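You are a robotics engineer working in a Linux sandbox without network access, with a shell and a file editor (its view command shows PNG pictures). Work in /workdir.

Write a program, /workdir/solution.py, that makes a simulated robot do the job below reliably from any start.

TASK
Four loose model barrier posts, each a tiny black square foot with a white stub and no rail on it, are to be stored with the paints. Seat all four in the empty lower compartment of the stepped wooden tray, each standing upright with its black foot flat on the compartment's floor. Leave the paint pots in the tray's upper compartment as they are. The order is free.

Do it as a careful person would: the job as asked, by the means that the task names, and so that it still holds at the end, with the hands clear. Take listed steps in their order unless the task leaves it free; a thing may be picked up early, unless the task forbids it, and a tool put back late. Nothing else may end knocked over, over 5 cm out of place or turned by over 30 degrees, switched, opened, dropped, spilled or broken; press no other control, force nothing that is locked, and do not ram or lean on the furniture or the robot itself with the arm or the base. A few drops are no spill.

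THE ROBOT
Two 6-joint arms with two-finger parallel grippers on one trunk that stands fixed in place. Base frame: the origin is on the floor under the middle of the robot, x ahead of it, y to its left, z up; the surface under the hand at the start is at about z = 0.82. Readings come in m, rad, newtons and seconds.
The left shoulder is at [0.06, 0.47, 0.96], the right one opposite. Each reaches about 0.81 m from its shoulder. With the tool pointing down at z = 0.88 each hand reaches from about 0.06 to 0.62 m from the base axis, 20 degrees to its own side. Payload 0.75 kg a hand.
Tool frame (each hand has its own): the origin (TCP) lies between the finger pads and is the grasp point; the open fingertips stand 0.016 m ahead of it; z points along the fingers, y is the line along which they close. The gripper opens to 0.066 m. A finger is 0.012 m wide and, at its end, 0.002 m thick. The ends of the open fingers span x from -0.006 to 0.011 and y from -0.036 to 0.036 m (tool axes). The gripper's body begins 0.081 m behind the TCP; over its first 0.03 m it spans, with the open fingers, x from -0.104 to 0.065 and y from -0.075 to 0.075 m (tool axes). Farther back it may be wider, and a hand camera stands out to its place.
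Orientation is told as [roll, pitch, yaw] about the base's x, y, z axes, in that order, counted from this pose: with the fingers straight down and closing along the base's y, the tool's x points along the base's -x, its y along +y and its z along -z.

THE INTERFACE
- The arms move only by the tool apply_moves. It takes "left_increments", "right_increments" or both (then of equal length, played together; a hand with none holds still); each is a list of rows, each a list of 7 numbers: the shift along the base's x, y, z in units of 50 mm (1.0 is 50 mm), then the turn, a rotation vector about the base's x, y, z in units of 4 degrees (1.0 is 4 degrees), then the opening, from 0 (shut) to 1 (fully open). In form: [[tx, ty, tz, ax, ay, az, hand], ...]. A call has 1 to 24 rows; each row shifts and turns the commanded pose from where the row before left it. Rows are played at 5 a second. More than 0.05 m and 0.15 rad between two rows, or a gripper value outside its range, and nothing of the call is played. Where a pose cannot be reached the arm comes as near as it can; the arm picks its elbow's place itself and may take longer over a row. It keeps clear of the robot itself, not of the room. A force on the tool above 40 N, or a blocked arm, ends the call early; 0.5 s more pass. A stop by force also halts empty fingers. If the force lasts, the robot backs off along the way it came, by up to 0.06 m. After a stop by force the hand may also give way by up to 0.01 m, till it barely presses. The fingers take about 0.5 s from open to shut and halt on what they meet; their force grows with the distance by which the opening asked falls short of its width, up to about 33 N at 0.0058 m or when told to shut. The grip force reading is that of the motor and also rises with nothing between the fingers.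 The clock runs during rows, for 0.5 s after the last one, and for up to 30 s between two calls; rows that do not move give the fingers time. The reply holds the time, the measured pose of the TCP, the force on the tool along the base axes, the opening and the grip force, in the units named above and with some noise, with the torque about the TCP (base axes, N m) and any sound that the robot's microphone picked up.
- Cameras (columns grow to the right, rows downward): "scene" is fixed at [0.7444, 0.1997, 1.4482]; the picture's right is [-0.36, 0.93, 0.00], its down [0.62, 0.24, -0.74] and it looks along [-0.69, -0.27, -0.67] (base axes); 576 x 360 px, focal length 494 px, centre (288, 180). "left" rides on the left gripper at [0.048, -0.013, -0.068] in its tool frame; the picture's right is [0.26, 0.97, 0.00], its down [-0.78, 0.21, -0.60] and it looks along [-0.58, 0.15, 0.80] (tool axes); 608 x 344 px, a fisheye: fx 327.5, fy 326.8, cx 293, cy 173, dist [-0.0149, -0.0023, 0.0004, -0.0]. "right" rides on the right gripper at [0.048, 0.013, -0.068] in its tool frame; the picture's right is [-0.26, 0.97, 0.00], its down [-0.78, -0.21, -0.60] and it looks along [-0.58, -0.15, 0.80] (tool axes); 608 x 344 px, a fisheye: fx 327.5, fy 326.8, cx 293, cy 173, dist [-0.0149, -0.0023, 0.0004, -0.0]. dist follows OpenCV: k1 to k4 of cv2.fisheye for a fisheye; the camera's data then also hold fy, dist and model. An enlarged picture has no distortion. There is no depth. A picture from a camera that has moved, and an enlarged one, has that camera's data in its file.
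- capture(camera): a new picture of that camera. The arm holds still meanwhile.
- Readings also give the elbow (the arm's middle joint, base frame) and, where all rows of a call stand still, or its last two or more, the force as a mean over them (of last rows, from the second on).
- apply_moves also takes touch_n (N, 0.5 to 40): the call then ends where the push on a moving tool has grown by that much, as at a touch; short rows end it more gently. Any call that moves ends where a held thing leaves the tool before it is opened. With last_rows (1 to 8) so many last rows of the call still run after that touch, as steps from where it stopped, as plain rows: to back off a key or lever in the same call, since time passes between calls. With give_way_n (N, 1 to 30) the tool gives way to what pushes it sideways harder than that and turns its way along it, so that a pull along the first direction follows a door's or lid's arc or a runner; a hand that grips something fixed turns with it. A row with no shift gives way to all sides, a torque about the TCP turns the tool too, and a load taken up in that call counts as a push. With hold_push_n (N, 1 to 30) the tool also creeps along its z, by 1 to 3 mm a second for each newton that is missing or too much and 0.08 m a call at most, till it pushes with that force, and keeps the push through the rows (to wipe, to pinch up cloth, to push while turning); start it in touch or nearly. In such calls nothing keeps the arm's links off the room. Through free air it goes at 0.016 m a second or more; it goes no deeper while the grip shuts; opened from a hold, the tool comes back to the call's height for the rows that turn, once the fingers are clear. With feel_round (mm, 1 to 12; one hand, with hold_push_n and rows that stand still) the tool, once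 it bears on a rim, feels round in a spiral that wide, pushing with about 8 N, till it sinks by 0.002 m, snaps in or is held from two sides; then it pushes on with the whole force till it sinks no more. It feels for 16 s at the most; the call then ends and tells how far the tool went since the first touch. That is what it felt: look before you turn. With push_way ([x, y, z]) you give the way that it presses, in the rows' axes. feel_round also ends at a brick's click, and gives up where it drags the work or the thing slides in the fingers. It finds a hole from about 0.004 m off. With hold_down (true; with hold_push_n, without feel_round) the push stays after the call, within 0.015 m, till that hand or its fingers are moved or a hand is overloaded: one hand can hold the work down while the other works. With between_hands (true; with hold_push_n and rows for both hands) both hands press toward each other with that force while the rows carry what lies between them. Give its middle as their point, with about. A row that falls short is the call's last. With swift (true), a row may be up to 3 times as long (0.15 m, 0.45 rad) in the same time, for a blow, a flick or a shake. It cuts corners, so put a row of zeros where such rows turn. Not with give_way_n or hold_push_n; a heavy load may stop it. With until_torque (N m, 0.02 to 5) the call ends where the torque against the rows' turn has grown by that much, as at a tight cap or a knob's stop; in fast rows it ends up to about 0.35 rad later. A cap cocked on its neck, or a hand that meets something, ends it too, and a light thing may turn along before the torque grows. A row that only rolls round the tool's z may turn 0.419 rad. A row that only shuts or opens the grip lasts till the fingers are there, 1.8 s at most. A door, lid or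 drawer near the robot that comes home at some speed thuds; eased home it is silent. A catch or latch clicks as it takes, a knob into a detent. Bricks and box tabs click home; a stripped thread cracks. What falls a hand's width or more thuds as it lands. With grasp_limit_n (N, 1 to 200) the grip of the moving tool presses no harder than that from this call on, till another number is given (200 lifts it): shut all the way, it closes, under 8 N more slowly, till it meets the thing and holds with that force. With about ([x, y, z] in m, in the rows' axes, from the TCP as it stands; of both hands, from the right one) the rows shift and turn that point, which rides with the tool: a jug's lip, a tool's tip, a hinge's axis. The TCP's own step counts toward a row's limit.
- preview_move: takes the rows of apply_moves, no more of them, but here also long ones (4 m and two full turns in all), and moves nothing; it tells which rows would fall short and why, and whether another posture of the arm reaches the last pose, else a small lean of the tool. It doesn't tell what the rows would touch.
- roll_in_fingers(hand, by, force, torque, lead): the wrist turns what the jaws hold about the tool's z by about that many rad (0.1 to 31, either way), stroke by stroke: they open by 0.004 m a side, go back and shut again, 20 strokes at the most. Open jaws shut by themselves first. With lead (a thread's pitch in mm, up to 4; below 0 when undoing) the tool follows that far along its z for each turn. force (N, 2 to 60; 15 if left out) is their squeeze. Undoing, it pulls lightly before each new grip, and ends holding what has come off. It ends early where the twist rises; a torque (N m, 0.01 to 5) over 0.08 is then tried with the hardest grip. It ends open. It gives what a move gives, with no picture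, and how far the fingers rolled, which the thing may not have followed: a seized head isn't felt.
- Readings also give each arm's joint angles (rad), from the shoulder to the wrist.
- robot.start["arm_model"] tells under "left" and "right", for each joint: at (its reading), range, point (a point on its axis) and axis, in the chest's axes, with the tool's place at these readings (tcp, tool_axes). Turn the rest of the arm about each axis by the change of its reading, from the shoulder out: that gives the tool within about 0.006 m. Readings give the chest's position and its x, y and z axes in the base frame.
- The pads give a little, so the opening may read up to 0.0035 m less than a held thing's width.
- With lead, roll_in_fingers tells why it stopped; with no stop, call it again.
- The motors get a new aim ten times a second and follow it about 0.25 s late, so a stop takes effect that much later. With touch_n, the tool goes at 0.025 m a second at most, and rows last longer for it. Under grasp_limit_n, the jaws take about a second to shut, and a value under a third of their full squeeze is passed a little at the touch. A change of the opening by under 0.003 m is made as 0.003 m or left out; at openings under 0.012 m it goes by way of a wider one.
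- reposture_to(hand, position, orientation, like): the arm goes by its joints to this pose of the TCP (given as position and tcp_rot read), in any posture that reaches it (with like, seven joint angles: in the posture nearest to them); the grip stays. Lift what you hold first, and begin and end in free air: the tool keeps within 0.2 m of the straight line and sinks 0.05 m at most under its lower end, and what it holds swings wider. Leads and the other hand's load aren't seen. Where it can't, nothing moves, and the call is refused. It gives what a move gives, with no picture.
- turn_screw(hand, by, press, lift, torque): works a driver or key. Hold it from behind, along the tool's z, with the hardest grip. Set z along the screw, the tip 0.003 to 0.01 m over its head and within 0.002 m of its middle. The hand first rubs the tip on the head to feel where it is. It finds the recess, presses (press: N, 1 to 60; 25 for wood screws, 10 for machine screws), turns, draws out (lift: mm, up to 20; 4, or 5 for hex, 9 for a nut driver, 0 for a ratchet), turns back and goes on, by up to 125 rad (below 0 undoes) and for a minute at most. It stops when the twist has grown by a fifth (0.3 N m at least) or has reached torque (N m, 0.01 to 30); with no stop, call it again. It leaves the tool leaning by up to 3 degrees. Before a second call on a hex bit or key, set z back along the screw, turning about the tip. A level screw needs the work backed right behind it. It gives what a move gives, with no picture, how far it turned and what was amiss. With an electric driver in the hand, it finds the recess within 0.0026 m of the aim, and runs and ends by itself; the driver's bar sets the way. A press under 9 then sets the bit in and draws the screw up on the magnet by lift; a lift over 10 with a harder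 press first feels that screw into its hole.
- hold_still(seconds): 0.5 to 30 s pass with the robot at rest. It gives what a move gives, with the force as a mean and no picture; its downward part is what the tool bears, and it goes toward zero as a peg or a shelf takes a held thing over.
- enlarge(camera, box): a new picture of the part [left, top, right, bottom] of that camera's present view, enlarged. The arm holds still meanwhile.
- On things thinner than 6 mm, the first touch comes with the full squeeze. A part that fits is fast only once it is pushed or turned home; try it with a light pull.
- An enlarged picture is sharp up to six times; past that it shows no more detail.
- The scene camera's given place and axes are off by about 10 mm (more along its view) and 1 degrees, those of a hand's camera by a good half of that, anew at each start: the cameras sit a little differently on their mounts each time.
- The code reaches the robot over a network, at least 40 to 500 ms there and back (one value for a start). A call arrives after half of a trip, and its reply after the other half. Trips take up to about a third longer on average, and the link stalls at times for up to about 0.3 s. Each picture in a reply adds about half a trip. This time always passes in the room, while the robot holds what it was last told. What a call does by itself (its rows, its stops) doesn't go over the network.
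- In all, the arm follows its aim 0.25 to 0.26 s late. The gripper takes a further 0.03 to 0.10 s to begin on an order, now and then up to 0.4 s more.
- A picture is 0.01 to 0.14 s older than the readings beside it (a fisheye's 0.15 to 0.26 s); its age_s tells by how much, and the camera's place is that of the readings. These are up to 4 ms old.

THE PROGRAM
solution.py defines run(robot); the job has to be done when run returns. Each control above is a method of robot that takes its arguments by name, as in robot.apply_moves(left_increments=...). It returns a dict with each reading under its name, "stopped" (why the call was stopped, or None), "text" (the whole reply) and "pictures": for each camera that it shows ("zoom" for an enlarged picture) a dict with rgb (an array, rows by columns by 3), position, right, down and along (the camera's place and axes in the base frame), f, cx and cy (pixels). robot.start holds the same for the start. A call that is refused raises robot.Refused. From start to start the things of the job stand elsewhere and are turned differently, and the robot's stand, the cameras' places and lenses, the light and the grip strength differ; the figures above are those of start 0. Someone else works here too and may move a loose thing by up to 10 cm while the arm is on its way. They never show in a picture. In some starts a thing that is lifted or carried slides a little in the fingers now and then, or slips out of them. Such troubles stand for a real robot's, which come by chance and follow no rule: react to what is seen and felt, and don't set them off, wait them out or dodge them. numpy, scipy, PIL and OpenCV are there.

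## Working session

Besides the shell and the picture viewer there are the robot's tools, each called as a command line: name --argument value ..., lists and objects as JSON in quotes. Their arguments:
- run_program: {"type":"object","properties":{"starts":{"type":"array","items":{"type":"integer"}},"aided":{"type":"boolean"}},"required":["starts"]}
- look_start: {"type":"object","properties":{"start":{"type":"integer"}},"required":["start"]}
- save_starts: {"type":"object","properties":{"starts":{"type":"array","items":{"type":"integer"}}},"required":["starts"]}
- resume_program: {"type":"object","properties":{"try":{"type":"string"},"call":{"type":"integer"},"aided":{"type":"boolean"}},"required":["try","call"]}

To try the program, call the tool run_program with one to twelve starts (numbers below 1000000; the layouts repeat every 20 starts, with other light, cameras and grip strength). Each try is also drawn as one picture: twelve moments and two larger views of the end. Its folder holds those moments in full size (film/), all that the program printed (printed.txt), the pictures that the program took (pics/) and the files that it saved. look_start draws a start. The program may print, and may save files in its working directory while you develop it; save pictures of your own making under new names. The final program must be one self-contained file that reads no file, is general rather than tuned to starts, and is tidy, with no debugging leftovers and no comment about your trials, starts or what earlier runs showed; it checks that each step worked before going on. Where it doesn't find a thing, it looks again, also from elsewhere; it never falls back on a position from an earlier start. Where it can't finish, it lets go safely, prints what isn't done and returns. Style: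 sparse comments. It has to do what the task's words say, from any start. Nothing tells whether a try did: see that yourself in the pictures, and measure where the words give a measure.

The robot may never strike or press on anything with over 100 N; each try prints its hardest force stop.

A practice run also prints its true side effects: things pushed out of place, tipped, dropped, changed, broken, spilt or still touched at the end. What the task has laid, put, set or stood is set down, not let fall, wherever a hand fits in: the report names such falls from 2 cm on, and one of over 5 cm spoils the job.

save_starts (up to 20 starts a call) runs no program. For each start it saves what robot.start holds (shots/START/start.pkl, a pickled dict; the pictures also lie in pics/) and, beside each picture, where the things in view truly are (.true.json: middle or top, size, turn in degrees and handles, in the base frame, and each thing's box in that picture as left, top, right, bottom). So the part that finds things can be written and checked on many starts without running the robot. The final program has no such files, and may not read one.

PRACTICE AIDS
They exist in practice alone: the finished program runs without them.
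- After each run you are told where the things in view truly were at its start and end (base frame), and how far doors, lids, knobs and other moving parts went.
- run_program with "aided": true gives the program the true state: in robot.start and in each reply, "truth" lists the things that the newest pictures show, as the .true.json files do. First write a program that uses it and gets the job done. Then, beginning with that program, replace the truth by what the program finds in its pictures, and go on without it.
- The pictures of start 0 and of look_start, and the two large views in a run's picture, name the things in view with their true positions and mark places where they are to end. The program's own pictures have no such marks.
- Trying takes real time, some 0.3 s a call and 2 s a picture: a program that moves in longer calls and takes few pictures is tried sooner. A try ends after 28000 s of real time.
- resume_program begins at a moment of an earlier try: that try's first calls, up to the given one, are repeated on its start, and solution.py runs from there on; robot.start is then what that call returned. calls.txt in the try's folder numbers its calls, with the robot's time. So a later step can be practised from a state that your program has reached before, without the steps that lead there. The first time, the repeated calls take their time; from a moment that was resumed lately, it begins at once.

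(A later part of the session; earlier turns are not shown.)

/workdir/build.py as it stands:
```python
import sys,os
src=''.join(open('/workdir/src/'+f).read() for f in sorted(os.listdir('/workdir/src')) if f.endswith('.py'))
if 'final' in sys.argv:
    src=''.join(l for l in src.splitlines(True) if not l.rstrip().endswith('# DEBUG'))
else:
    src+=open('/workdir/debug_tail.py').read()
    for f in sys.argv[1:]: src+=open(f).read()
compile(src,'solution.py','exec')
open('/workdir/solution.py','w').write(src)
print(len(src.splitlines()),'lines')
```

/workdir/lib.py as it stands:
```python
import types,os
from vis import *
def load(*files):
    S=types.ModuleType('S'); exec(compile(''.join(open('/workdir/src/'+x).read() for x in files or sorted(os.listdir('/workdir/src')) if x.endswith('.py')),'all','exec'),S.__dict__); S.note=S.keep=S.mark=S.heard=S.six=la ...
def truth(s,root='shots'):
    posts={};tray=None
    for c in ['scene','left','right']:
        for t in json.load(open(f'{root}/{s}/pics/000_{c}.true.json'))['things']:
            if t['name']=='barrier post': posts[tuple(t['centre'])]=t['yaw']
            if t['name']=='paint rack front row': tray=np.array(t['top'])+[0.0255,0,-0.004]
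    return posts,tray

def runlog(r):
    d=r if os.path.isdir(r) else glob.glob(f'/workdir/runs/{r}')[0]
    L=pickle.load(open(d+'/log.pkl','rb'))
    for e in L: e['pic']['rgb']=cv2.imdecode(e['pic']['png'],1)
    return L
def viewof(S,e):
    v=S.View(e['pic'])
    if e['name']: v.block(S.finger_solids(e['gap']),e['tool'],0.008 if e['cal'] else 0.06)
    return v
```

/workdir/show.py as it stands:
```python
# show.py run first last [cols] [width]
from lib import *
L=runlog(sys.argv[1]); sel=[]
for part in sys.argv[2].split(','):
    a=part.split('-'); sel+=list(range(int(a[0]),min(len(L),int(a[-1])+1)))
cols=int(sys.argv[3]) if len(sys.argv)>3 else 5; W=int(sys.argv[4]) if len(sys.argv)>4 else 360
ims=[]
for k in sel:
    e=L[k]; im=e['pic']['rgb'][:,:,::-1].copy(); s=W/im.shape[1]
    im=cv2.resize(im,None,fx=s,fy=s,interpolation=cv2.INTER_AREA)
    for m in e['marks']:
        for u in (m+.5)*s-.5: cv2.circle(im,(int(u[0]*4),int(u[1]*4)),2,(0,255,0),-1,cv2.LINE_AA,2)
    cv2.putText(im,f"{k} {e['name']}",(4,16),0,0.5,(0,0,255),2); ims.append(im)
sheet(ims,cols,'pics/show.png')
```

run_program --starts '[210,300,301,302,303,304,305,306,307,308,309,330]' --aided true

```text
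start 210: the program ran to its end; ended at 403 s after 171 calls; force stops 0; side effects: none; picture: runs/023_start210/film.png
truly, at the start (base frame, m): barrier post middle [0.34, 0.146, 0.829], turned -149.0 degrees; paint rack front row top [0.424, 0.0, 0.824], turned -90.0 degrees; barrier post middle [0.303, -0.013, 0.829], turned 9.0 degrees; barrier post middle [0.318, 0.09, 0.829], turned 74.0 degrees; barrier post middle [0.456, -0.189, 0.829], turned 91.0 degrees; yellow ochre pot lid middle [0.478, 0.104, 0.908], turned -100.0 degrees; yellow ochre paint pot middle [0.477, 0.104, 0.885], turned -100.0 degrees; dusty sand pot lid middle [0.478, -0.104, 0.908], turned -102.0 degrees; red oxide pot lid middle [0.478, 0.052, 0.908], turned -93.0 degrees; slate blue pot lid middle [0.478, -0.052, 0.908], turned -79.0 degrees; dusty sand paint pot middle [0.477, -0.104, 0.885], turned -102.0 degrees; red oxide paint pot middle [0.477, 0.052, 0.885], turned -93.0 degrees; slate blue paint pot middle [0.477, -0.052, 0.885], turned -79.0 degrees; moss green pot lid middle [0.478, 0.0, 0.908], turned -86.0 degrees; moss green paint pot middle [0.477, 0.0, 0.885], turned -86.0 degrees; paint rack middle [0.45, 0.0, 0.852], turned -90.0 degrees
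truly, at the end (base frame, m): barrier post middle [0.423, 0.087, 0.834], turned 180.0 degrees; paint rack front row top [0.424, 0.0, 0.824], turned -90.0 degrees; barrier post middle [0.424, -0.087, 0.834], turned 0.0 degrees; barrier post middle [0.423, 0.038, 0.834], turned 0.0 degrees; barrier post middle [0.424, -0.039, 0.834], turned 0.0 degrees; diorama base board middle [0.36, 0.48, 0.824], turned -90.0 degrees; ruler middle [0.53, 0.48, 0.821], turned -90.0 degrees; yellow ochre pot lid middle [0.477, 0.104, 0.908], turned -100.0 degrees; dusty sand pot lid middle [0.477, -0.104, 0.908], turned -102.0 degrees; yellow ochre paint pot middle [0.477, 0.104, 0.885], turned -100.0 degrees; dusty sand paint pot middle [0.477, -0.104, 0.885], turned -102.0 degrees; sanding block middle [0.58, 0.26, 0.835], turned 0.0 degrees
Looking again: a post is not where it was expected.
All four posts stand in the tray's lower compartment.
cpu 172

start 300: the program ran to its end; ended at 450 s after 178 calls; force stops 0; side effects: none; picture: runs/023_start300/film.png
truly, at the start (base frame, m): barrier post middle [0.347, 0.171, 0.829], turned 13.0 degrees; paint rack front row top [0.374, 0.0, 0.824], turned -90.0 degrees; barrier post middle [0.26, -0.092, 0.829], turned -123.0 degrees; barrier post middle [0.206, -0.06, 0.829], turned -52.0 degrees; barrier post middle [0.277, -0.132, 0.829], turned -88.0 degrees; yellow ochre pot lid middle [0.428, 0.104, 0.908], turned -100.0 degrees; red oxide pot lid middle [0.428, 0.052, 0.908], turned -93.0 degrees; yellow ochre paint pot middle [0.427, 0.104, 0.885], turned -100.0 degrees; red oxide paint pot middle [0.427, 0.052, 0.885], turned -93.0 degrees; moss green pot lid middle [0.428, 0.0, 0.908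], turned -86.0 degrees; dusty sand pot lid middle [0.428, -0.104, 0.908], turned -102.0 degrees; moss green paint pot middle [0.427, 0.0, 0.885], turned -86.0 degrees; dusty sand paint pot middle [0.427, -0.104, 0.885], turned -102.0 degrees; slate blue pot lid middle [0.428, -0.052, 0.908], turned -79.0 degrees; paint rack middle [0.4, 0.0, 0.852], turned -90.0 degrees; slate blue paint pot middle [0.427, -0.052, 0.885], turned -79.0 degrees
truly, at the end (base frame, m): barrier post middle [0.375, 0.089, 0.834], turned 1.0 degrees; paint rack front row top [0.375, 0.0, 0.824], turned -90.0 degrees; barrier post middle [0.374, 0.037, 0.834], turned 0.0 degrees; barrier post middle [0.376, -0.084, 0.834], turned -180.0 degrees; barrier post middle [0.374, -0.039, 0.834], turned 180.0 degrees; diorama base board middle [0.31, 0.48, 0.824], turned -90.0 degrees; ruler middle [0.48, 0.48, 0.821], turned -90.0 degrees; dusty sand pot lid middle [0.428, -0.104, 0.908], turned -102.0 degrees; yellow ochre pot lid middle [0.428, 0.104, 0.908], turned -100.0 degrees; dusty sand paint pot middle [0.428, -0.104, 0.885], turned -102.0 degrees; sanding block middle [0.53, 0.26, 0.835], turned 0.0 degrees; yellow ochre paint pot middle [0.428, 0.104, 0.885], turned -100.0 degrees; glued barrier post middle [0.58, -0.408, 0.832], turned -100.0 degrees; glued barrier rail middle [0.59, -0.341, 0.836], turned -106.0 degrees; slate blue pot lid middle [0.428, -0.052, 0.908], turned -79.0 degrees; red oxide pot lid middle [0.428, 0.052, 0.908], turned -93.0 degrees
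Looking again: a post has moved.
All four posts stand in the tray's lower compartment.
cpu 213

start 301: the program ran to its end; ended at 300 s after 144 calls; force stops 0; side effects: none; picture: runs/023_start301/film.png
truly, at the start (base frame, m): barrier post middle [0.384, 0.202, 0.829], turned -87.0 degrees; paint rack front row top [0.474, 0.0, 0.824], turned -90.0 degrees; barrier post middle [0.306, 0.037, 0.829], turned 25.0 degrees; barrier post middle [0.342, -0.123, 0.829], turned -117.0 degrees; barrier post middle [0.398, -0.179, 0.829], turned 71.0 degrees; yellow ochre pot lid middle [0.528, 0.104, 0.908], turned -100.0 degrees; red oxide pot lid middle [0.528, 0.052, 0.908], turned -93.0 degrees; dusty sand pot lid middle [0.527, -0.104, 0.908], turned -102.0 degrees; yellow ochre paint pot middle [0.528, 0.104, 0.885], turned -100.0 degrees; red oxide paint pot middle [0.528, 0.052, 0.885], turned -93.0 degrees; slate blue pot lid middle [0.527, -0.052, 0.908], turned -79.0 degrees; dusty sand paint pot middle [0.527, -0.104, 0.885], turned -102.0 degrees; moss green pot lid middle [0.528, 0.0, 0.908], turned -86.0 degrees; slate blue paint pot middle [0.527, -0.052, 0.885], turned -79.0 degrees; moss green paint pot middle [0.527, 0.0, 0.885], turned -86.0 degrees; paint rack middle [0.5, 0.0, 0.852], turned -90.0 degrees
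truly, at the end (base frame, m): barrier post middle [0.475, 0.038, 0.834], turned 0.0 degrees; paint rack front row top [0.474, 0.0, 0.824], turned -90.0 degrees; barrier post middle [0.474, 0.089, 0.834], turned 0.0 degrees; barrier post middle [0.476, -0.088, 0.834], turned 180.0 degrees; barrier post middle [0.477, -0.038, 0.834], turned 0.0 degrees; diorama base board middle [0.41, 0.48, 0.824], turned -90.0 degrees; ruler middle [0.58, 0.48, 0.821], turned -90.0 degrees; dusty sand pot lid middle [0.527, -0.104, 0.908], turned -102.0 degrees; dusty sand paint pot middle [0.527, -0.104, 0.885], turned -102.0 degrees; yellow ochre pot lid middle [0.527, 0.104, 0.908], turned -100.0 degrees
All four posts stand in the tray's lower compartment.
cpu 106

start 302: the program ran to its end; ended at 281 s after 141 calls; force stops 0; side effects: none; picture: runs/023_start302/film.png
truly, at the start (base frame, m): barrier post middle [0.219, 0.03, 0.829], turned 163.0 degrees; paint rack front row top [0.374, 0.0, 0.824], turned -90.0 degrees; barrier post middle [0.3, 0.054, 0.829], turned 39.0 degrees; barrier post middle [0.306, -0.078, 0.829], turned -23.0 degrees; barrier post middle [0.256, -0.236, 0.829], turned 59.0 degrees; yellow ochre pot lid middle [0.428, 0.104, 0.908], turned -100.0 degrees; red oxide pot lid middle [0.428, 0.052, 0.908], turned -93.0 degrees; yellow ochre paint pot middle [0.427, 0.104, 0.885], turned -100.0 degrees; red oxide paint pot middle [0.427, 0.052, 0.885], turned -93.0 degrees; moss green pot lid middle [0.428, 0.0, 0.908], turned -86.0 degrees; dusty sand pot lid middle [0.428, -0.104, 0.908], turned -102.0 degrees; moss green paint pot middle [0.427, 0.0, 0.885], turned -86.0 degrees; slate blue pot lid middle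 [0.428, -0.052, 0.908], turned -79.0 degrees; dusty sand paint pot middle [0.427, -0.104, 0.885], turned -102.0 degrees; paint rack middle [0.4, 0.0, 0.852], turned -90.0 degrees; slate blue paint pot middle [0.427, -0.052, 0.885], turned -79.0 degrees
truly, at the end (base frame, m): barrier post middle [0.373, -0.041, 0.834], turned -180.0 degrees; paint rack front row top [0.374, 0.0, 0.824], turned -90.0 degrees; barrier post middle [0.374, 0.089, 0.834], turned 0.0 degrees; barrier post middle [0.374, -0.09, 0.834], turned 0.0 degrees; barrier post middle [0.373, 0.009, 0.834], turned 0.0 degrees; diorama base board middle [0.31, 0.48, 0.824], turned -90.0 degrees; ruler middle [0.48, 0.48, 0.821], turned -90.0 degrees; dusty sand pot lid middle [0.427, -0.104, 0.908], turned -102.0 degrees; yellow ochre pot lid middle [0.427, 0.104, 0.908], turned -100.0 degrees; dusty sand paint pot middle [0.427, -0.104, 0.885], turned -102.0 degrees; sanding block middle [0.53, 0.26, 0.835], turned 0.0 degrees; yellow ochre paint pot middle [0.427, 0.104, 0.885], turned -100.0 degrees; glued barrier post middle [0.58, -0.408, 0.832], turned -100.0 degrees; slate blue pot lid middle [0.427, -0.052, 0.908], turned -79.0 degrees; glued barrier rail middle [0.59, -0.341, 0.836], turned -106.0 degrees; red oxide pot lid middle [0.427, 0.052, 0.908], turned -93.0 degrees
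All four posts stand in the tray's lower compartment.
cpu 107

start 303: the program ran to its end; ended at 290 s after 138 calls; force stops 0; side effects: none; picture: runs/023_start303/film.png
truly, at the start (base frame, m): barrier post middle [0.315, 0.091, 0.829], turned 50.0 degrees; paint rack front row top [0.424, 0.05, 0.824], turned -90.0 degrees; barrier post middle [0.326, 0.134, 0.829], turned 180.0 degrees; barrier post middle [0.288, -0.047, 0.829], turned -141.0 degrees; barrier post middle [0.343, -0.148, 0.829], turned -28.0 degrees; yellow ochre pot lid middle [0.478, 0.154, 0.908], turned -100.0 degrees; dusty sand pot lid middle [0.478, -0.054, 0.908], turned -102.0 degrees; red oxide pot lid middle [0.478, 0.102, 0.908], turned -93.0 degrees; yellow ochre paint pot middle [0.477, 0.154, 0.885], turned -100.0 degrees; dusty sand paint pot middle [0.477, -0.054, 0.885], turned -102.0 degrees; moss green pot lid middle [0.478, 0.05, 0.908], turned -86.0 degrees; red oxide paint pot middle [0.477, 0.102, 0.885], turned -93.0 degrees; slate blue pot lid middle [0.478, -0.002, 0.908], turned -79.0 degrees; moss green paint pot middle [0.477, 0.05, 0.885], turned -86.0 degrees; slate blue paint pot middle [0.477, -0.002, 0.885], turned -79.0 degrees; paint rack middle [0.45, 0.05, 0.852], turned -90.0 degrees
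truly, at the end (base frame, m): barrier post middle [0.424, 0.09, 0.834], turned 180.0 degrees; paint rack front row top [0.425, 0.05, 0.824], turned -90.0 degrees; barrier post middle [0.426, 0.138, 0.834], turned 0.0 degrees; barrier post middle [0.425, -0.038, 0.834], turned -180.0 degrees; barrier post middle [0.425, 0.014, 0.834], turned 180.0 degrees; diorama base board middle [0.36, 0.53, 0.824], turned -90.0 degrees; yellow ochre pot lid middle [0.478, 0.154, 0.908], turned -100.0 degrees; yellow ochre paint pot middle [0.478, 0.154, 0.885], turned -100.0 degrees; ruler middle [0.53, 0.53, 0.821], turned -90.0 degrees; red oxide pot lid middle [0.478, 0.102, 0.908], turned -93.0 degrees; sanding block middle [0.58, 0.31, 0.835], turned 0.0 degrees; red oxide paint pot middle [0.478, 0.102, 0.885], turned -93.0 degrees
All four posts stand in the tray's lower compartment.
cpu 95

start 304: the program ran to its end; ended at 627 s after 207 calls; force stops 0; side effects: none; picture: runs/023_start304/film.png
truly, at the start (base frame, m): barrier post middle [0.32, 0.267, 0.829], turned 160.0 degrees; paint rack front row top [0.374, 0.0, 0.824], turned -90.0 degrees; barrier post middle [0.313, 0.17, 0.829], turned -131.0 degrees; barrier post middle [0.318, 0.035, 0.829], turned -91.0 degrees; barrier post middle [0.293, -0.093, 0.829], turned 125.0 degrees; dusty sand pot lid middle [0.428, -0.104, 0.908], turned -102.0 degrees; slate blue pot lid middle [0.428, -0.052, 0.908], turned -79.0 degrees; dusty sand paint pot middle [0.427, -0.104, 0.885], turned -102.0 degrees; slate blue paint pot middle [0.427, -0.052, 0.885], turned -79.0 degrees; moss green pot lid middle [0.428, 0.0, 0.908], turned -86.0 degrees; moss green paint pot middle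 [0.427, 0.0, 0.885], turned -86.0 degrees; red oxide pot lid middle [0.428, 0.052, 0.908], turned -93.0 degrees; paint rack middle [0.4, 0.0, 0.852], turned -90.0 degrees; red oxide paint pot middle [0.427, 0.052, 0.885], turned -93.0 degrees; yellow ochre pot lid middle [0.428, 0.104, 0.908], turned -100.0 degrees; yellow ochre paint pot middle [0.427, 0.104, 0.885], turned -100.0 degrees
truly, at the end (base frame, m): barrier post middle [0.376, 0.087, 0.834], turned 0.0 degrees; paint rack front row top [0.375, 0.0, 0.824], turned -90.0 degrees; barrier post middle [0.373, 0.039, 0.834], turned -180.0 degrees; barrier post middle [0.375, -0.038, 0.834], turned 180.0 degrees; barrier post middle [0.373, -0.089, 0.834], turned -179.0 degrees; diorama base board middle [0.31, 0.48, 0.824], turned -90.0 degrees; ruler middle [0.48, 0.48, 0.821], turned -90.0 degrees; dusty sand pot lid middle [0.428, -0.104, 0.908], turned -102.0 degrees; yellow ochre pot lid middle [0.428, 0.104, 0.908], turned -100.0 degrees; dusty sand paint pot middle [0.428, -0.104, 0.885], turned -102.0 degrees; yellow ochre paint pot middle [0.428, 0.104, 0.885], turned -100.0 degrees; sanding block middle [0.53, 0.26, 0.835], turned 0.0 degrees; glued barrier post middle [0.58, -0.408, 0.832], turned -100.0 degrees; glued barrier rail middle [0.59, -0.341, 0.836], turned -106.0 degrees; slate blue pot lid middle [0.428, -0.052, 0.908], turned -79.0 degrees; red oxide pot lid middle [0.428, 0.052, 0.908], turned -93.0 degrees
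Looking again: a post is not where it was expected.
Looking again: the right arm was stopped: stopped in row 1 (right hand): the held thing left the tool; the commanded pose is now the measured one.
All four posts stand in the tray's lower compartment.
cpu 294

start 305: the program ran to its end; ended at 267 s after 137 calls; force stops 0; side effects: none; picture: runs/023_start305/film.png
truly, at the start (base frame, m): barrier post middle [0.386, 0.226, 0.829], turned 143.0 degrees; paint rack front row top [0.424, 0.0, 0.824], turned -90.0 degrees; barrier post middle [0.284, 0.103, 0.829], turned -101.0 degrees; barrier post middle [0.351, -0.17, 0.829], turned 95.0 degrees; barrier post middle [0.431, -0.242, 0.829], turned 69.0 degrees; dusty sand pot lid middle [0.478, -0.104, 0.908], turned -102.0 degrees; slate blue pot lid middle [0.478, -0.052, 0.908], turned -79.0 degrees; dusty sand paint pot middle [0.477, -0.104, 0.885], turned -102.0 degrees; slate blue paint pot middle [0.477, -0.052, 0.885], turned -79.0 degrees; moss green pot lid middle [0.478, 0.0, 0.908], turned -86.0 degrees; yellow ochre pot lid middle [0.478, 0.104, 0.908], turned -100.0 degrees; red oxide pot lid middle [0.478, 0.052, 0.908], turned -93.0 degrees; moss green paint pot middle [0.477, 0.0, 0.885], turned -86.0 degrees; yellow ochre paint pot middle [0.477, 0.104, 0.885], turned -100.0 degrees; red oxide paint pot middle [0.477, 0.052, 0.885], turned -93.0 degrees; paint rack middle [0.45, 0.0, 0.852], turned -90.0 degrees
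truly, at the end (base frame, m): barrier post middle [0.425, 0.038, 0.834], turned -180.0 degrees; paint rack front row top [0.425, 0.0, 0.824], turned -90.0 degrees; barrier post middle [0.423, 0.089, 0.834], turned 0.0 degrees; barrier post middle [0.425, -0.038, 0.834], turned 180.0 degrees; barrier post middle [0.425, -0.088, 0.834], turned 0.0 degrees; diorama base board middle [0.36, 0.48, 0.824], turned -90.0 degrees; ruler middle [0.53, 0.48, 0.821], turned -90.0 degrees; yellow ochre pot lid middle [0.478, 0.104, 0.908], turned -100.0 degrees; dusty sand pot lid middle [0.478, -0.104, 0.908], turned -102.0 degrees; yellow ochre paint pot middle [0.478, 0.104, 0.885], turned -100.0 degrees; dusty sand paint pot middle [0.478, -0.104, 0.885], turned -102.0 degrees; sanding block middle [0.58, 0.26, 0.835], turned 0.0 degrees
All four posts stand in the tray's lower compartment.
cpu 103

start 306: the program ran to its end; ended at 405 s after 173 calls; force stops 0; side effects: none; picture: runs/023_start306/film.png
truly, at the start (base frame, m): barrier post middle [0.434, 0.248, 0.829], turned 21.0 degrees; paint rack front row top [0.425, 0.05, 0.824], turned -90.0 degrees; barrier post middle [0.344, 0.097, 0.829], turned 167.0 degrees; barrier post middle [0.315, 0.141, 0.829], turned 164.0 degrees; barrier post middle [0.319, -0.073, 0.829], turned -88.0 degrees; yellow ochre pot lid middle [0.478, 0.154, 0.908], turned -100.0 degrees; dusty sand pot lid middle [0.477, -0.054, 0.908], turned -102.0 degrees; red oxide pot lid middle [0.478, 0.102, 0.908], turned -93.0 degrees; slate blue pot lid middle [0.477, -0.002, 0.908], turned -79.0 degrees; yellow ochre paint pot middle [0.478, 0.154, 0.885], turned -100.0 degrees; dusty sand paint pot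 middle [0.477, -0.054, 0.885], turned -102.0 degrees; moss green pot lid middle [0.478, 0.05, 0.908], turned -86.0 degrees; slate blue paint pot middle [0.477, -0.002, 0.885], turned -79.0 degrees; red oxide paint pot middle [0.478, 0.102, 0.885], turned -93.0 degrees; moss green paint pot middle [0.478, 0.05, 0.885], turned -86.0 degrees; paint rack middle [0.45, 0.05, 0.852], turned -90.0 degrees
truly, at the end (base frame, m): barrier post middle [0.424, 0.087, 0.834], turned 180.0 degrees; paint rack front row top [0.425, 0.05, 0.824], turned -90.0 degrees; barrier post middle [0.424, 0.039, 0.834], turned -180.0 degrees; barrier post middle [0.424, 0.139, 0.834], turned 0.0 degrees; barrier post middle [0.424, -0.038, 0.834], turned 180.0 degrees; diorama base board middle [0.36, 0.53, 0.824], turned -90.0 degrees; yellow ochre pot lid middle [0.478, 0.154, 0.908], turned -100.0 degrees; yellow ochre paint pot middle [0.478, 0.154, 0.885], turned -100.0 degrees; ruler middle [0.53, 0.53, 0.821], turned -90.0 degrees; red oxide pot lid middle [0.478, 0.102, 0.908], turned -93.0 degrees; sanding block middle [0.58, 0.31, 0.835], turned 0.0 degrees; red oxide paint pot middle [0.478, 0.102, 0.885], turned -93.0 degrees
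Looking again: a post is not where it was expected.
All four posts stand in the tray's lower compartment.
cpu 152

start 307: the program ran to its end; ended at 304 s after 143 calls; force stops 0; side effects: none; picture: runs/023_start307/film.png
truly, at the start (base frame, m): barrier post middle [0.434, 0.237, 0.829], turned 27.0 degrees; paint rack front row top [0.474, 0.0, 0.824], turned -90.0 degrees; barrier post middle [0.405, 0.182, 0.829], turned 80.0 degrees; barrier post middle [0.368, -0.003, 0.829], turned 11.0 degrees; barrier post middle [0.463, -0.232, 0.829], turned 147.0 degrees; yellow ochre pot lid middle [0.528, 0.104, 0.908], turned -100.0 degrees; red oxide pot lid middle [0.528, 0.052, 0.908], turned -93.0 degrees; yellow ochre paint pot middle [0.528, 0.104, 0.885], turned -100.0 degrees; red oxide paint pot middle [0.528, 0.052, 0.885], turned -93.0 degrees; moss green pot lid middle [0.528, 0.0, 0.908], turned -86.0 degrees; slate blue pot lid middle [0.527, -0.052, 0.908], turned -79.0 degrees; dusty sand pot lid middle [0.527, -0.104, 0.908], turned -102.0 degrees; moss green paint pot middle [0.527, 0.0, 0.885], turned -86.0 degrees; slate blue paint pot middle [0.527, -0.052, 0.885], turned -79.0 degrees; dusty sand paint pot middle [0.527, -0.104, 0.885], turned -102.0 degrees; paint rack middle [0.5, 0.0, 0.852], turned -90.0 degrees
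truly, at the end (base frame, m): barrier post middle [0.476, 0.039, 0.834], turned 0.0 degrees; barrier post middle [0.476, 0.088, 0.834], turned 0.0 degrees; barrier post middle [0.474, -0.089, 0.834], turned 0.0 degrees; diorama base board middle [0.41, 0.48, 0.824], turned -90.0 degrees; ruler middle [0.58, 0.48, 0.821], turned -90.0 degrees; yellow ochre pot lid middle [0.528, 0.104, 0.908], turned -100.0 degrees
All four posts stand in the tray's lower compartment.
cpu 109

start 308: the program ran to its end; ended at 284 s after 145 calls; force stops 0; side effects: none; picture: runs/023_start308/film.png
truly, at the start (base frame, m): barrier post middle [0.29, 0.224, 0.829], turned 137.0 degrees; paint rack front row top [0.424, 0.0, 0.824], turned -90.0 degrees; barrier post middle [0.343, -0.01, 0.829], turned 108.0 degrees; barrier post middle [0.286, 0.026, 0.829], turned 178.0 degrees; barrier post middle [0.258, -0.015, 0.829], turned 32.0 degrees; yellow ochre pot lid middle [0.478, 0.104, 0.908], turned -100.0 degrees; slate blue pot lid middle [0.478, -0.052, 0.908], turned -79.0 degrees; yellow ochre paint pot middle [0.477, 0.104, 0.885], turned -100.0 degrees; dusty sand pot lid middle [0.478, -0.104, 0.908], turned -102.0 degrees; moss green pot lid middle [0.478, 0.0, 0.908], turned -86.0 degrees; slate blue paint pot middle [0.477, -0.052, 0.885], turned -79.0 degrees; red oxide pot lid middle [0.478, 0.052, 0.908], turned -93.0 degrees; dusty sand paint pot middle [0.477, -0.104, 0.885], turned -102.0 degrees; moss green paint pot middle [0.477, 0.0, 0.885], turned -86.0 degrees; red oxide paint pot middle [0.477, 0.052, 0.885], turned -93.0 degrees; sanding block middle [0.58, 0.26, 0.835], turned 0.0 degrees
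truly, at the end (base frame, m): barrier post middle [0.424, 0.088, 0.834], turned -180.0 degrees; paint rack front row top [0.425, 0.0, 0.824], turned -90.0 degrees; barrier post middle [0.425, -0.038, 0.834], turned 0.0 degrees; barrier post middle [0.425, -0.089, 0.834], turned 180.0 degrees; barrier post middle [0.424, 0.038, 0.834], turned -180.0 degrees; diorama base board middle [0.36, 0.48, 0.824], turned -90.0 degrees; ruler middle [0.53, 0.48, 0.821], turned -90.0 degrees; yellow ochre pot lid middle [0.478, 0.104, 0.908], turned -100.0 degrees; yellow ochre paint pot middle [0.478, 0.104, 0.885], turned -100.0 degrees; sanding block middle [0.58, 0.26, 0.835], turned 0.0 degrees; slate blue pot lid middle [0.478, -0.052, 0.908], turned -79.0 degrees
All four posts stand in the tray's lower compartment.
cpu 99

start 309: the program ran to its end; ended at 284 s after 133 calls; force stops 0; side effects: none; picture: runs/023_start309/film.png
truly, at the start (base frame, m): barrier post middle [0.408, 0.152, 0.829], turned 59.0 degrees; paint rack front row top [0.474, 0.0, 0.824], turned -90.0 degrees; barrier post middle [0.362, 0.013, 0.829], turned 91.0 degrees; barrier post middle [0.324, 0.027, 0.829], turned -58.0 degrees; barrier post middle [0.332, -0.204, 0.829], turned 146.0 degrees; dusty sand pot lid middle [0.527, -0.104, 0.908], turned -102.0 degrees; dusty sand paint pot middle [0.527, -0.104, 0.885], turned -102.0 degrees; yellow ochre pot lid middle [0.528, 0.104, 0.908], turned -100.0 degrees; slate blue pot lid middle [0.527, -0.052, 0.908], turned -79.0 degrees; red oxide pot lid middle [0.528, 0.052, 0.908], turned -93.0 degrees; yellow ochre paint pot middle [0.528, 0.104, 0.885], turned -100.0 degrees; slate blue paint pot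 middle [0.527, -0.052, 0.885], turned -79.0 degrees; red oxide paint pot middle [0.528, 0.052, 0.885], turned -93.0 degrees; moss green pot lid middle [0.528, 0.0, 0.908], turned -86.0 degrees; moss green paint pot middle [0.527, 0.0, 0.885], turned -86.0 degrees; paint rack middle [0.5, 0.0, 0.852], turned -90.0 degrees
truly, at the end (base frame, m): barrier post middle [0.474, 0.087, 0.834], turned 0.0 degrees; paint rack front row top [0.475, 0.0, 0.824], turned -90.0 degrees; barrier post middle [0.473, -0.05, 0.834], turned 1.0 degrees; barrier post middle [0.474, 0.038, 0.834], turned 0.0 degrees; barrier post middle [0.474, -0.089, 0.834], turned 0.0 degrees; diorama base board middle [0.41, 0.48, 0.824], turned -90.0 degrees; ruler middle [0.58, 0.48, 0.821], turned -90.0 degrees; dusty sand pot lid middle [0.527, -0.104, 0.908], turned -102.0 degrees; yellow ochre pot lid middle [0.528, 0.104, 0.908], turned -100.0 degrees
All four posts stand in the tray's lower compartment.
cpu 100

start 330: the program ran to its end; ended at 313 s after 147 calls; force stops 0; side effects: none; picture: runs/023_start330/film.png
truly, at the start (base frame, m): barrier post middle [0.34, 0.146, 0.829], turned -149.0 degrees; paint rack front row top [0.424, 0.0, 0.824], turned -90.0 degrees; barrier post middle [0.303, -0.013, 0.829], turned 9.0 degrees; barrier post middle [0.318, 0.09, 0.829], turned 74.0 degrees; barrier post middle [0.456, -0.189, 0.829], turned 91.0 degrees; dusty sand pot lid middle [0.478, -0.104, 0.908], turned -102.0 degrees; slate blue pot lid middle [0.478, -0.052, 0.908], turned -79.0 degrees; dusty sand paint pot middle [0.477, -0.104, 0.885], turned -102.0 degrees; slate blue paint pot middle [0.477, -0.052, 0.885], turned -79.0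 degrees; moss green pot lid middle [0.478, 0.0, 0.908], turned -86.0 degrees; moss green paint pot middle [0.477, 0.0, 0.885], turned -86.0 degrees; red oxide pot lid middle [0.478, 0.052, 0.908], turned -93.0 degrees; paint rack middle [0.45, 0.0, 0.852], turned -90.0 degrees; red oxide paint pot middle [0.477, 0.052, 0.885], turned -93.0 degrees; yellow ochre pot lid middle [0.478, 0.104, 0.908], turned -100.0 degrees; yellow ochre paint pot middle [0.477, 0.104, 0.885], turned -100.0 degrees
truly, at the end (base frame, m): barrier post middle [0.425, 0.087, 0.834], turned 179.0 degrees; paint rack front row top [0.425, 0.0, 0.824], turned -90.0 degrees; barrier post middle [0.424, 0.037, 0.834], turned -1.0 degrees; barrier post middle [0.424, -0.088, 0.834], turned 0.0 degrees; barrier post middle [0.423, -0.039, 0.834], turned 0.0 degrees; diorama base board middle [0.36, 0.48, 0.824], turned -90.0 degrees; ruler middle [0.53, 0.48, 0.821], turned -90.0 degrees; dusty sand pot lid middle [0.478, -0.104, 0.908], turned -102.0 degrees; yellow ochre pot lid middle [0.478, 0.104, 0.908], turned -100.0 degrees; dusty sand paint pot middle [0.478, -0.104, 0.885], turned -102.0 degrees; yellow ochre paint pot middle [0.478, 0.104, 0.885], turned -100.0 degrees; sanding block middle [0.58, 0.26, 0.835], turned 0.0 degrees
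All four posts stand in the tray's lower compartment.
cpu 129
```

```bash
cd /workdir && grep -n -B14 -A75 "left the tool" runs/023_start304/notes.txt | cut -c1-190 | head -120; tail -8 runs/023_start307/notes.txt | cut -c1-200; echo; grep -E "survey|choose|sight|Looking" runs/023_start210/notes.txt | head -12 | cut -c1-200;  echo; grep -E "survey|choose|Looking" runs/023_start300/notes.txt | head -12 | cut -c1-200
```

```text
66-265s v43   miss [0.6 0.0 -0.7 -0.2 0.7 0.0]
67-272s v44   sight 0.81 [0.0 -0.4 0.3 -0.1 0.1 -0.0]
68-272s v44 choose <284 -25 820 h131 t0.0> 0.4 right lean 18 narrow False whole False
69-288s v45   sight 0.74 [-0.9 2.3 5.0 0.0 1.3 0.5]
70-294s v46   sight 0.65 [-0.1 0.5 0.3 -0.0 0.1 0.2]
71-294s v46   miss [-0.5 -2.3 3.1 0.3 -0.0 -0.1]
72-318s v47   sight 0.66 [-0.2 -0.2 0.2 0.1 -0.1 -0.1]
73-318s v47   miss [1.6 2.3 1.3 -0.3 0.1 0.1]
74-322s v48   sight 0.64 [-0.0 0.2 -0.1 -0.2 0.1 0.1]
75-322s v48   miss [-2.4 -0.9 -1.9 0.0 -0.0 -0.0]
76-354s v49   sight 0.69 [0.1 -0.5 0.1 0.2 -0.2 -0.1]
77-354s v49   miss [2.4 1.8 5.9 -0.5 0.1 0.2]
78-359s v50   sight 0.69 [-0.4 0.3 -1.2 -0.8 -0.1 0.2]
79-359s v50   miss [-1.8 -1.6 -2.4 -0.2 0.5 -0.1]
80:392s v50   !! stopped in row 1 (right hand): the held thing left the tool; the commanded pose is now the measured one
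81-396s v50   down [-0.5 -0.4 1.9 -0.2 0.3 0.1] [2.6, 1.6, 5.5]
82-398s v50   down [-0.7 -0.7 -0.9 -0.1 0.0 0.0] [0.9, 1.1, 4.9]
83-399s v50   down [0.5 1.0 1.7 0.3 -0.1 0.0] [6.8, 8.4, 10.7]
84-400s v50   down [0.2 0.7 2.9 0.3 -0.2 -0.1] [5.1, 5.3, 11.8]
85:Looking again: the right arm was stopped: stopped in row 1 (right hand): the held thing left the tool; the commanded pose is now the measured one.
86-412s v50 scene tray <382 -22 810 h-0 t0.6> 0.8855
87-426s v52 hand tray <416 15 822 h2 t3.7> 0.9315
88-431s v53   anchor 0.93 change [-0.3 -1.0 -0.5 0.4 0.0 -0.0] error [-3.5 -5.5 3.0 -2.0 2.9 -2.1]
89-440s v54   anchor 0.95 change [-0.8 -1.2 2.6 1.0 0.4 -1.0] error [-0.8 -1.2 2.6 1.0 0.4 -1.0]
90-443s v55   anchor 0.77 change [-0.2 0.7 2.8 -0.1 0.7 -0.1] error [-1.0 -0.5 5.3 0.9 1.1 -1.1]
91-443s v56   spot [287 -21 820] <284 -20 824 h130 t0.5>
92-443s v57   spot [318  32 820] <317 31 822 h89 t0.8>
93-443s v58   spot [373  36 824] <373 36 825 h0 t0.8>
94-443s v59   spot [380  86 824] <375 83 827 h-0 t0.6>
95-443s v59 survey <284 -20 820 h130 t0.0> <317 31 820 h89 t0.0> <373 36 824 h0 t0.0> <375 83 824 h-0 t0.0>
96-443s v59 choose <284 -20 820 h130 t0.0> 0.4 right lean 18 narrow False whole False
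97-472s v60   sight 0.76 [2.2 -0.1 6.8 -0.4 0.8 -0.3]
98-478s v61   sight 0.81 [0.3 0.2 0.2 -0.1 0.0 0.1]
99-478s v61   miss [2.5 -1.0 7.2 0.4 -0.1 -0.1]
100-480s v62   sight 0.77 [-0.0 -0.1 0.3 0.1 -0.0 0.0]
101-480s v62   miss [-0.7 2.3 -2.6 -0.3 0.2 0.2]
102-482s v63   sight 0.7 [-0.0 0.0 -0.4 0.2 0.0 0.1]
103-482s v63   miss [0.1 -2.1 1.4 -0.1 -0.3 -0.5]
104-488s v63   shut 0.0106 0.00728 0.01278
105-490s v64   held 0.76 [-0.2 0.0 0.1 -0.2 -1.7 -0.2] gap 0.0106
106-490s v64 target <-27 -90 4 h-180 t0.0> 0.3
107-490s v64   convey 0 2
108-494s v65   anchor 0.78 change [-0.1 -0.2 2.3 -0.5 0.3 -0.4] error [-1.9 -1.1 0.6 0.8 0.6 -1.5]
109-494s v66   held 0.74 [-0.1 -0.0 0.3 0.0 0.5 0.0] gap 0.0106
110-500s v67   anchor 0.82 change [-0.4 -0.5 -0.9 -0.3 -0.2 -0.4] error [-2.2 -1.6 -0.3 0.5 0.4 -1.9]
111-500s v68   held 0.56 [-0.1 0.0 0.3 -0.1 0.3 0.0] gap 0.0106
112-500s v68   miss [1.5 1.4 -7.2 -0.3 -0.3 0.5]
113-505s v68   down [-1.4 -0.5 3.2 -0.2 -0.1 0.1] [-4.7, -6.9, 9.5]
114-506s v68   down [1.0 1.1 2.8 0.2 -0.3 0.1] [-3.4, -5.1, 12.6]
115-506s v69   anchor 0.73 change [-0.3 -0.4 -0.2 0.4 0.1 0.3] error [-2.6 -2.0 -0.5 0.9 0.6 -1.6]
116-506s v70   held 0.66 [0.0 -0.1 -0.0 0.1 0.1 -0.1] gap 0.0106
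117-506s v70   miss [0.7 -0.4 -0.8 -0.3 0.2 -0.6]
118-516s v71   sight 0.78 [-0.4 0.2 0.5 -0.3 0.3 0.4]
119-516s v71 choose <317 31 820 h89 t0.0> 3.2 right lean 12 narrow False whole False
120-530s v72   sight 0.83 [-1.1 -0.5 -1.5 0.3 0.4 -0.1]
121-533s v73   sight 0.72 [-0.0 0.3 0.2 0.1 -0.0 0.1]
122-533s v73   miss [0.1 1.3 6.3 -0.2 0.1 0.2]
123-536s v74   sight 0.74 [0.0 0.5 -0.2 -0.2 0.2 0.0]
124-536s v74   miss [-1.1 -1.3 -0.3 0.0 0.2 -0.3]
125-539s v74   shut 0.0106 0.00728 0.01278
126-541s v75   held 0.81 [-1.2 -0.1 -2.0 0.1 -1.0 0.1] gap 0.0106
127-541s v75 target <-27 -40 4 h-0 t0.0> 1.2
128-541s v75   convey 0 2
129-546s v76   anchor 0.83 change [1.3 0.5 -0.7 0.1 0.4 0.4] error [-2.0 -1.4 -0.2 1.0 0.2 -1.1]
130-546s v77   held 0.81 [0.0 0.0 0.1 0.2 0.3 0.0] gap 0.0106
131-550s v78   anchor 0.83 change [0.3 -0.3 -0.1 -0.1 0.0 -0.2] error [-1.8 -1.7 -0.3 1.0 0.2 -1.3]
132-550s v79   held 0.72 [-0.0 -0.0 0.1 0.1 0.1 0.0] gap 0.0106
133-550s v79   miss [1.4 2.9 -11.3 0.1 0.1 0.3]
134-555s v79   down [1.6 2.1 3.5 0.5 -0.3 -0.1] [-5.9, -9.6, 4.8]
135-555s v80   anchor 0.92 change [-0.2 0.2 -0.3 -0.1 0.1 -0.0] error [-1.9 -1.5 -0.6 0.9 0.3 -1.4]
136-555s v81   held 0.75 [-0.0 0.0 0.1 -0.2 0.1 0.0] gap 0.0106
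137-555s v81   miss [-1.5 -2.5 -0.9 -0.6 0.2 0.1]
138-561s v82   sight 0.87 [1.8 2.2 0.3 -0.2 0.0 -0.2]
139-566s v82 scene tray <382 -22 810 h-0 t0.6> 0.8794
140-578s v84 hand tray <416 15 822 h2 t3.7> 0.9433
141-582s v85   anchor 0.94 change [-0.6 -0.6 -0.7 0.3 0.0 -0.1] error [-3.7 -4.9 2.9 -1.9 2.9 -2.1]
142-592s v86   anchor 0.95 change [-0.8 -0.5 2.5 1.1 0.4 -1.0] error [-0.8 -0.5 2.5 1.1 0.4 -1.0]
143-599s v87   anchor 0.96 change [-0.1 0.5 -0.6 -0.1 0.1 0.4] error [-3.8 -4.4 2.3 -2.0 3.0 -1.8]
144-599s v88   spot [373  36 824] <372 36 826 h0 t0.2>
145-599s v89   spot [377  84 824] <377 84 825 h-0 t0.5>
146-615s v90   anchor 0.95 change [-0.4 0.3 -0.6 -0.1 -0.1 -0.2] error [-1.2 -0.2 2.0 0.9 0.3 -1.2]
147-615s v91   spot [373 -93 824] <372 -92 826 h1 t0.2>
148-615s v92   spot [375 -41 824] <374 -41 826 h-0 t0.2>
149-615s v92 survey <372 36 824 h0 t0.0> <377 85 824 h-0 t0.0> <372 -92 824 h1 t0.0> <374 -41 824 h-0 t0.0>
150-All four posts stand in the tray's lower compartment.
151-cpu 294
278s v64   spot [475 -42 824] <474 -42 827 h1 t0.3>
278s v65   spot [475 -84 824] <474 -83 826 h0 t0.3>
293s v66   anchor 0.94 change [0.5 -1.1 -3.5 1.0 -0.7 0.1] error [1.5 -1.1 0.4 0.2 -1.9 1.5]
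293s v67   spot [478  44 824] <477 45 826 h-0 t0.2>
293s v68   spot [478  94 824] <477 94 826 h-0 t0.2>
293s v68 survey <474 -42 824 h1 t0.0> <474 -83 824 h0 t0.0> <477 45 824 h-0 t0.0> <477 94 824 h-0 t0.0>
All four posts stand in the tray's lower compartment.
cpu 109

64s v14 survey <336 156 820 h31 t0.0> <315 101 820 h74 t0.0> <300 -3 820 h9 t0.0> <455 -178 820 h92 t0.0>
64s v14 choose <336 156 820 h31 t0.0> 0.4 left lean 18 narrow False whole False
78s v15   sight 0.88 [-2.4 11.5 -8.4 3.3 0.7 5.6]
83s v16   sight 0.73 [2.4 -0.6 0.0 -0.3 -0.7 1.0]
85s v17   sight 0.73 [0.4 0.3 -0.1 -0.0 0.0 0.0]
105s v25   sight 0.82 [-2.1 -2.7 0.5 0.2 0.4 -0.8]
105s v25 choose <315 101 820 h74 t0.0> 0.8 right lean 24 narrow False whole False
Looking again: a post is not where it was expected.
190s v36 survey <299 -4 820 h9 t0.0> <419 98 824 h0 t0.0> <366 37 820 h73 t0.0> <455 -179 820 h92 t0.0>
190s v36 choose <299 -4 820 h9 t0.0> 0.4 right lean 18 narrow False whole False
204s v37   sight 0.9 [7.8 -2.6 -0.2 -0.2 -0.4 -0.4]
209s v38   sight 0.85 [0.6 -0.2 0.2 0.0 -0.1 -0.0]

77s v15 survey <340 166 820 h12 t0.0> <197 -64 820 h127 t0.0> <251 -97 820 h57 t0.0> <267 -137 820 h91 t0.0>
77s v15 choose <340 166 820 h12 t0.0> 2.8 left lean 18 narrow False whole False
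120s v27 choose <197 -64 820 h127 t0.0> 0.4 right lean 18 narrow False whole False
175s v39 choose <251 -97 820 h57 t0.0> 1.2 right lean 12 narrow False whole False
Looking again: a post has moved.
264s v51 survey <266 -136 820 h91 t0.0> <366 -89 824 h-0 t0.0> <368 83 824 h-0 t0.0> <274 -12 820 h45 t0.0>
264s v51 choose <266 -136 820 h91 t0.0> 1.2 right lean 18 narrow False whole False
333s v63 choose <274 -12 820 h45 t0.0> 1.2 left lean 18 narrow False whole False
438s v84 survey <365 -44 824 h-1 t0.0> <367 -89 824 h-0 t0.0> <366 32 824 h-1 t0.0> <367 83 824 h-0 t0.0>
```

View /workdir/runs/023_start307/film.png

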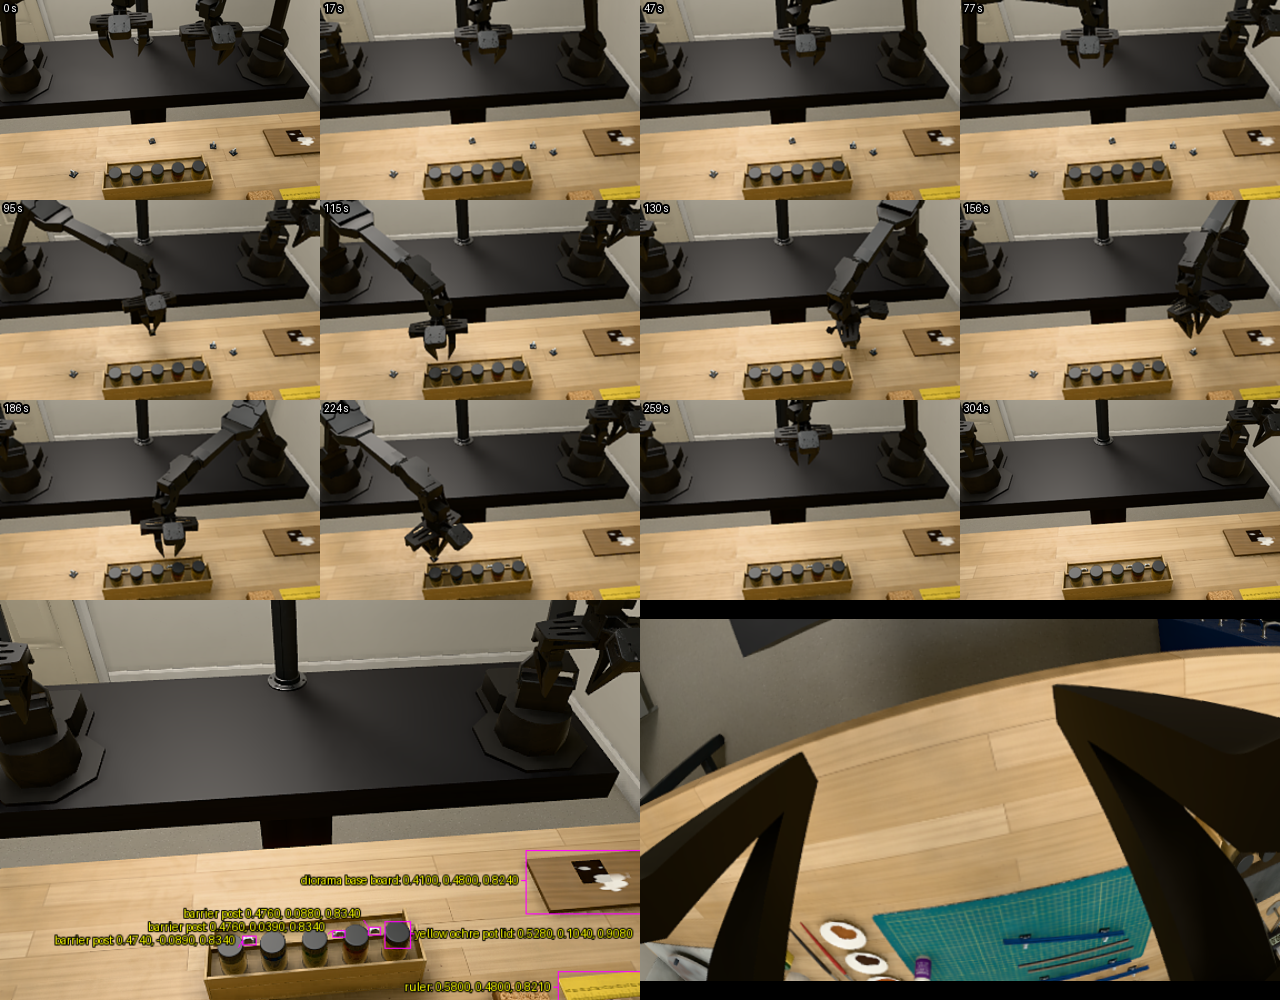

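```bash
cd /workdir && python3 show.py runs/023_start304 45-50,56,63 4 400; sed -n 1,66p runs/023_start304/notes.txt | grep -E "choose|survey|Looking|!!" | cut -c1-200; ls runs/023_start304/film; grep -n -E " 3[5-9][0-9]\.[0-9] s| 40[0-9]\.[0-9] s" runs/023_start304/calls.txt
```

```text
38s v10 survey <320 264 820 h160 t0.0> <292 -96 820 h124 t0.0> <313 167 820 h49 t0.0> <317 32 820 h89 t0.0>
38s v10 choose <320 264 820 h160 t0.0> 0.4 left lean 18 narrow False whole False
111s v21 choose <292 -96 820 h124 t0.0> 0.4 right lean 18 narrow False whole False
Looking again: a post is not where it was expected.
218s v33 survey <312 167 820 h49 t0.0> <284 -25 820 h131 t0.0> <377 83 824 h-0 t0.0> <317 32 820 h89 t0.0>
218s v33 choose <312 167 820 h49 t0.0> 1.2 left lean 18 narrow False whole False
00_0s.png
01_31s.png
02_60s.png
03_78s.png
04_103s.png
05_151s.png
06_183s.png
07_238s.png
08_318s.png
09_412s.png
10_514s.png
11_627s.png
109:109 354.1 s apply_moves
110:110 354.5 s enlarge
111:111 358.8 s apply_moves
112:112 359.2 s enlarge
113:113 391.5 s apply_moves
114:114 393.0 s apply_moves
115:115 394.5 s apply_moves
116:116 396.2 s apply_moves
117:117 397.5 s apply_moves
118:118 398.8 s apply_moves
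119:119 400.1 s apply_moves
120:120 402.6 s apply_moves
121:121 404.5 s apply_moves
```

View /workdir/pics/show.png

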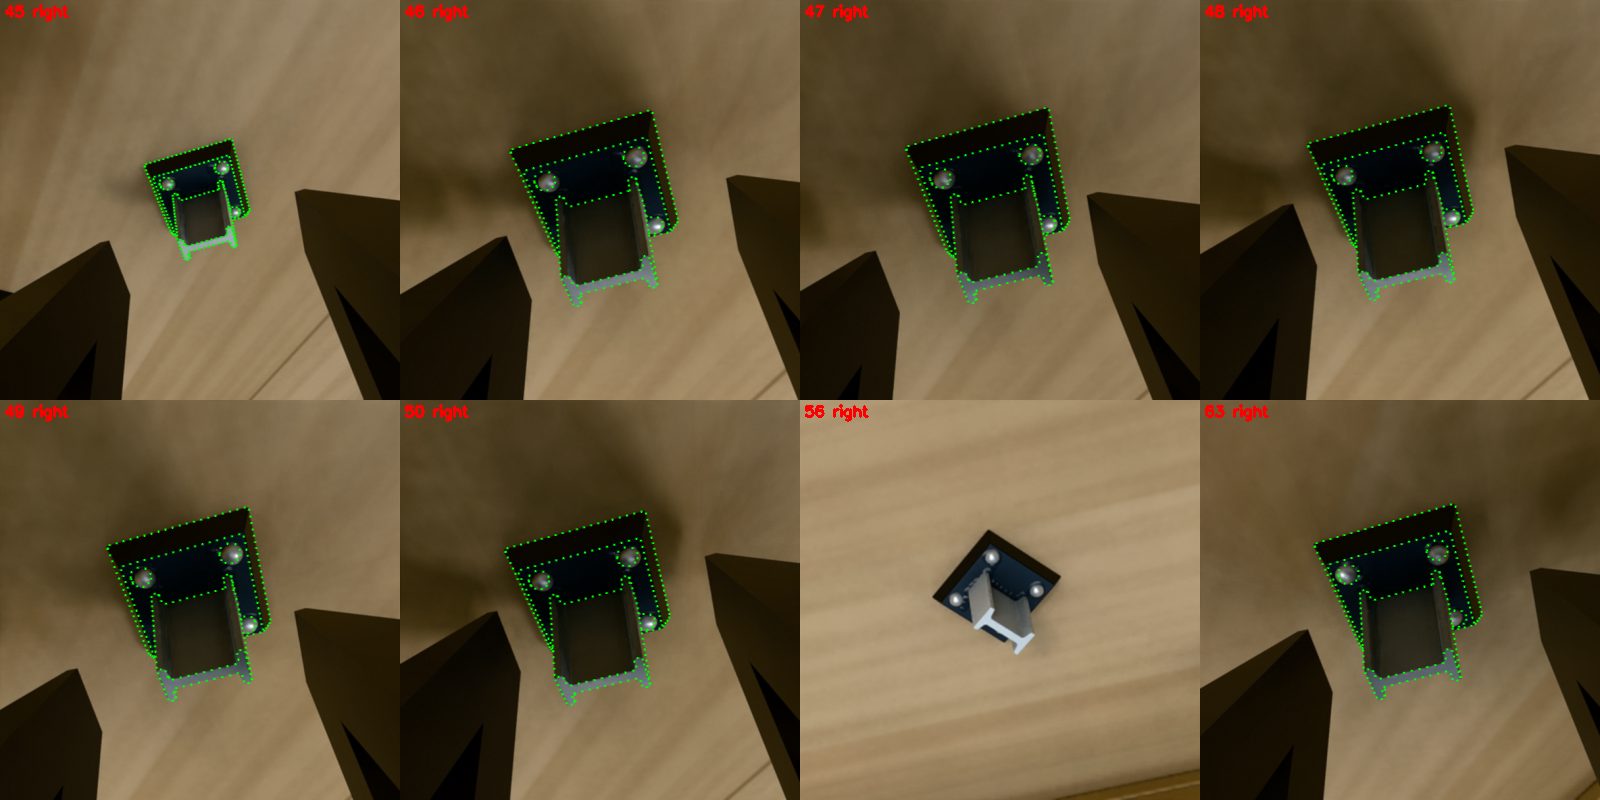

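```bash
cd /workdir && python3 build.py final && cp solution.py final_v2.py && diff final_v1.py final_v2.py; grep -nE "open\(|pickle|truth|note\(|DEBUG" solution.py; awk 'length>120' solution.py
```

```text
1169 lines
925,926c925,928
<         seen, _ = fit_tray(view, self.tray, spread(7 * MM, 2.5 * DEG))
<         if seen is not None:
---
>         seen, share = fit_tray(view, self.tray, spread(7 * MM, 2.5 * DEG))
>         if share < 0.7:
>             seen, share = best_of([(seen, share), fit_tray(view, self.tray, spread(14 * MM, 4 * DEG))])
>         if share > 0.6:
928c930
<         return seen is not None
---
>         return share > 0.6
```

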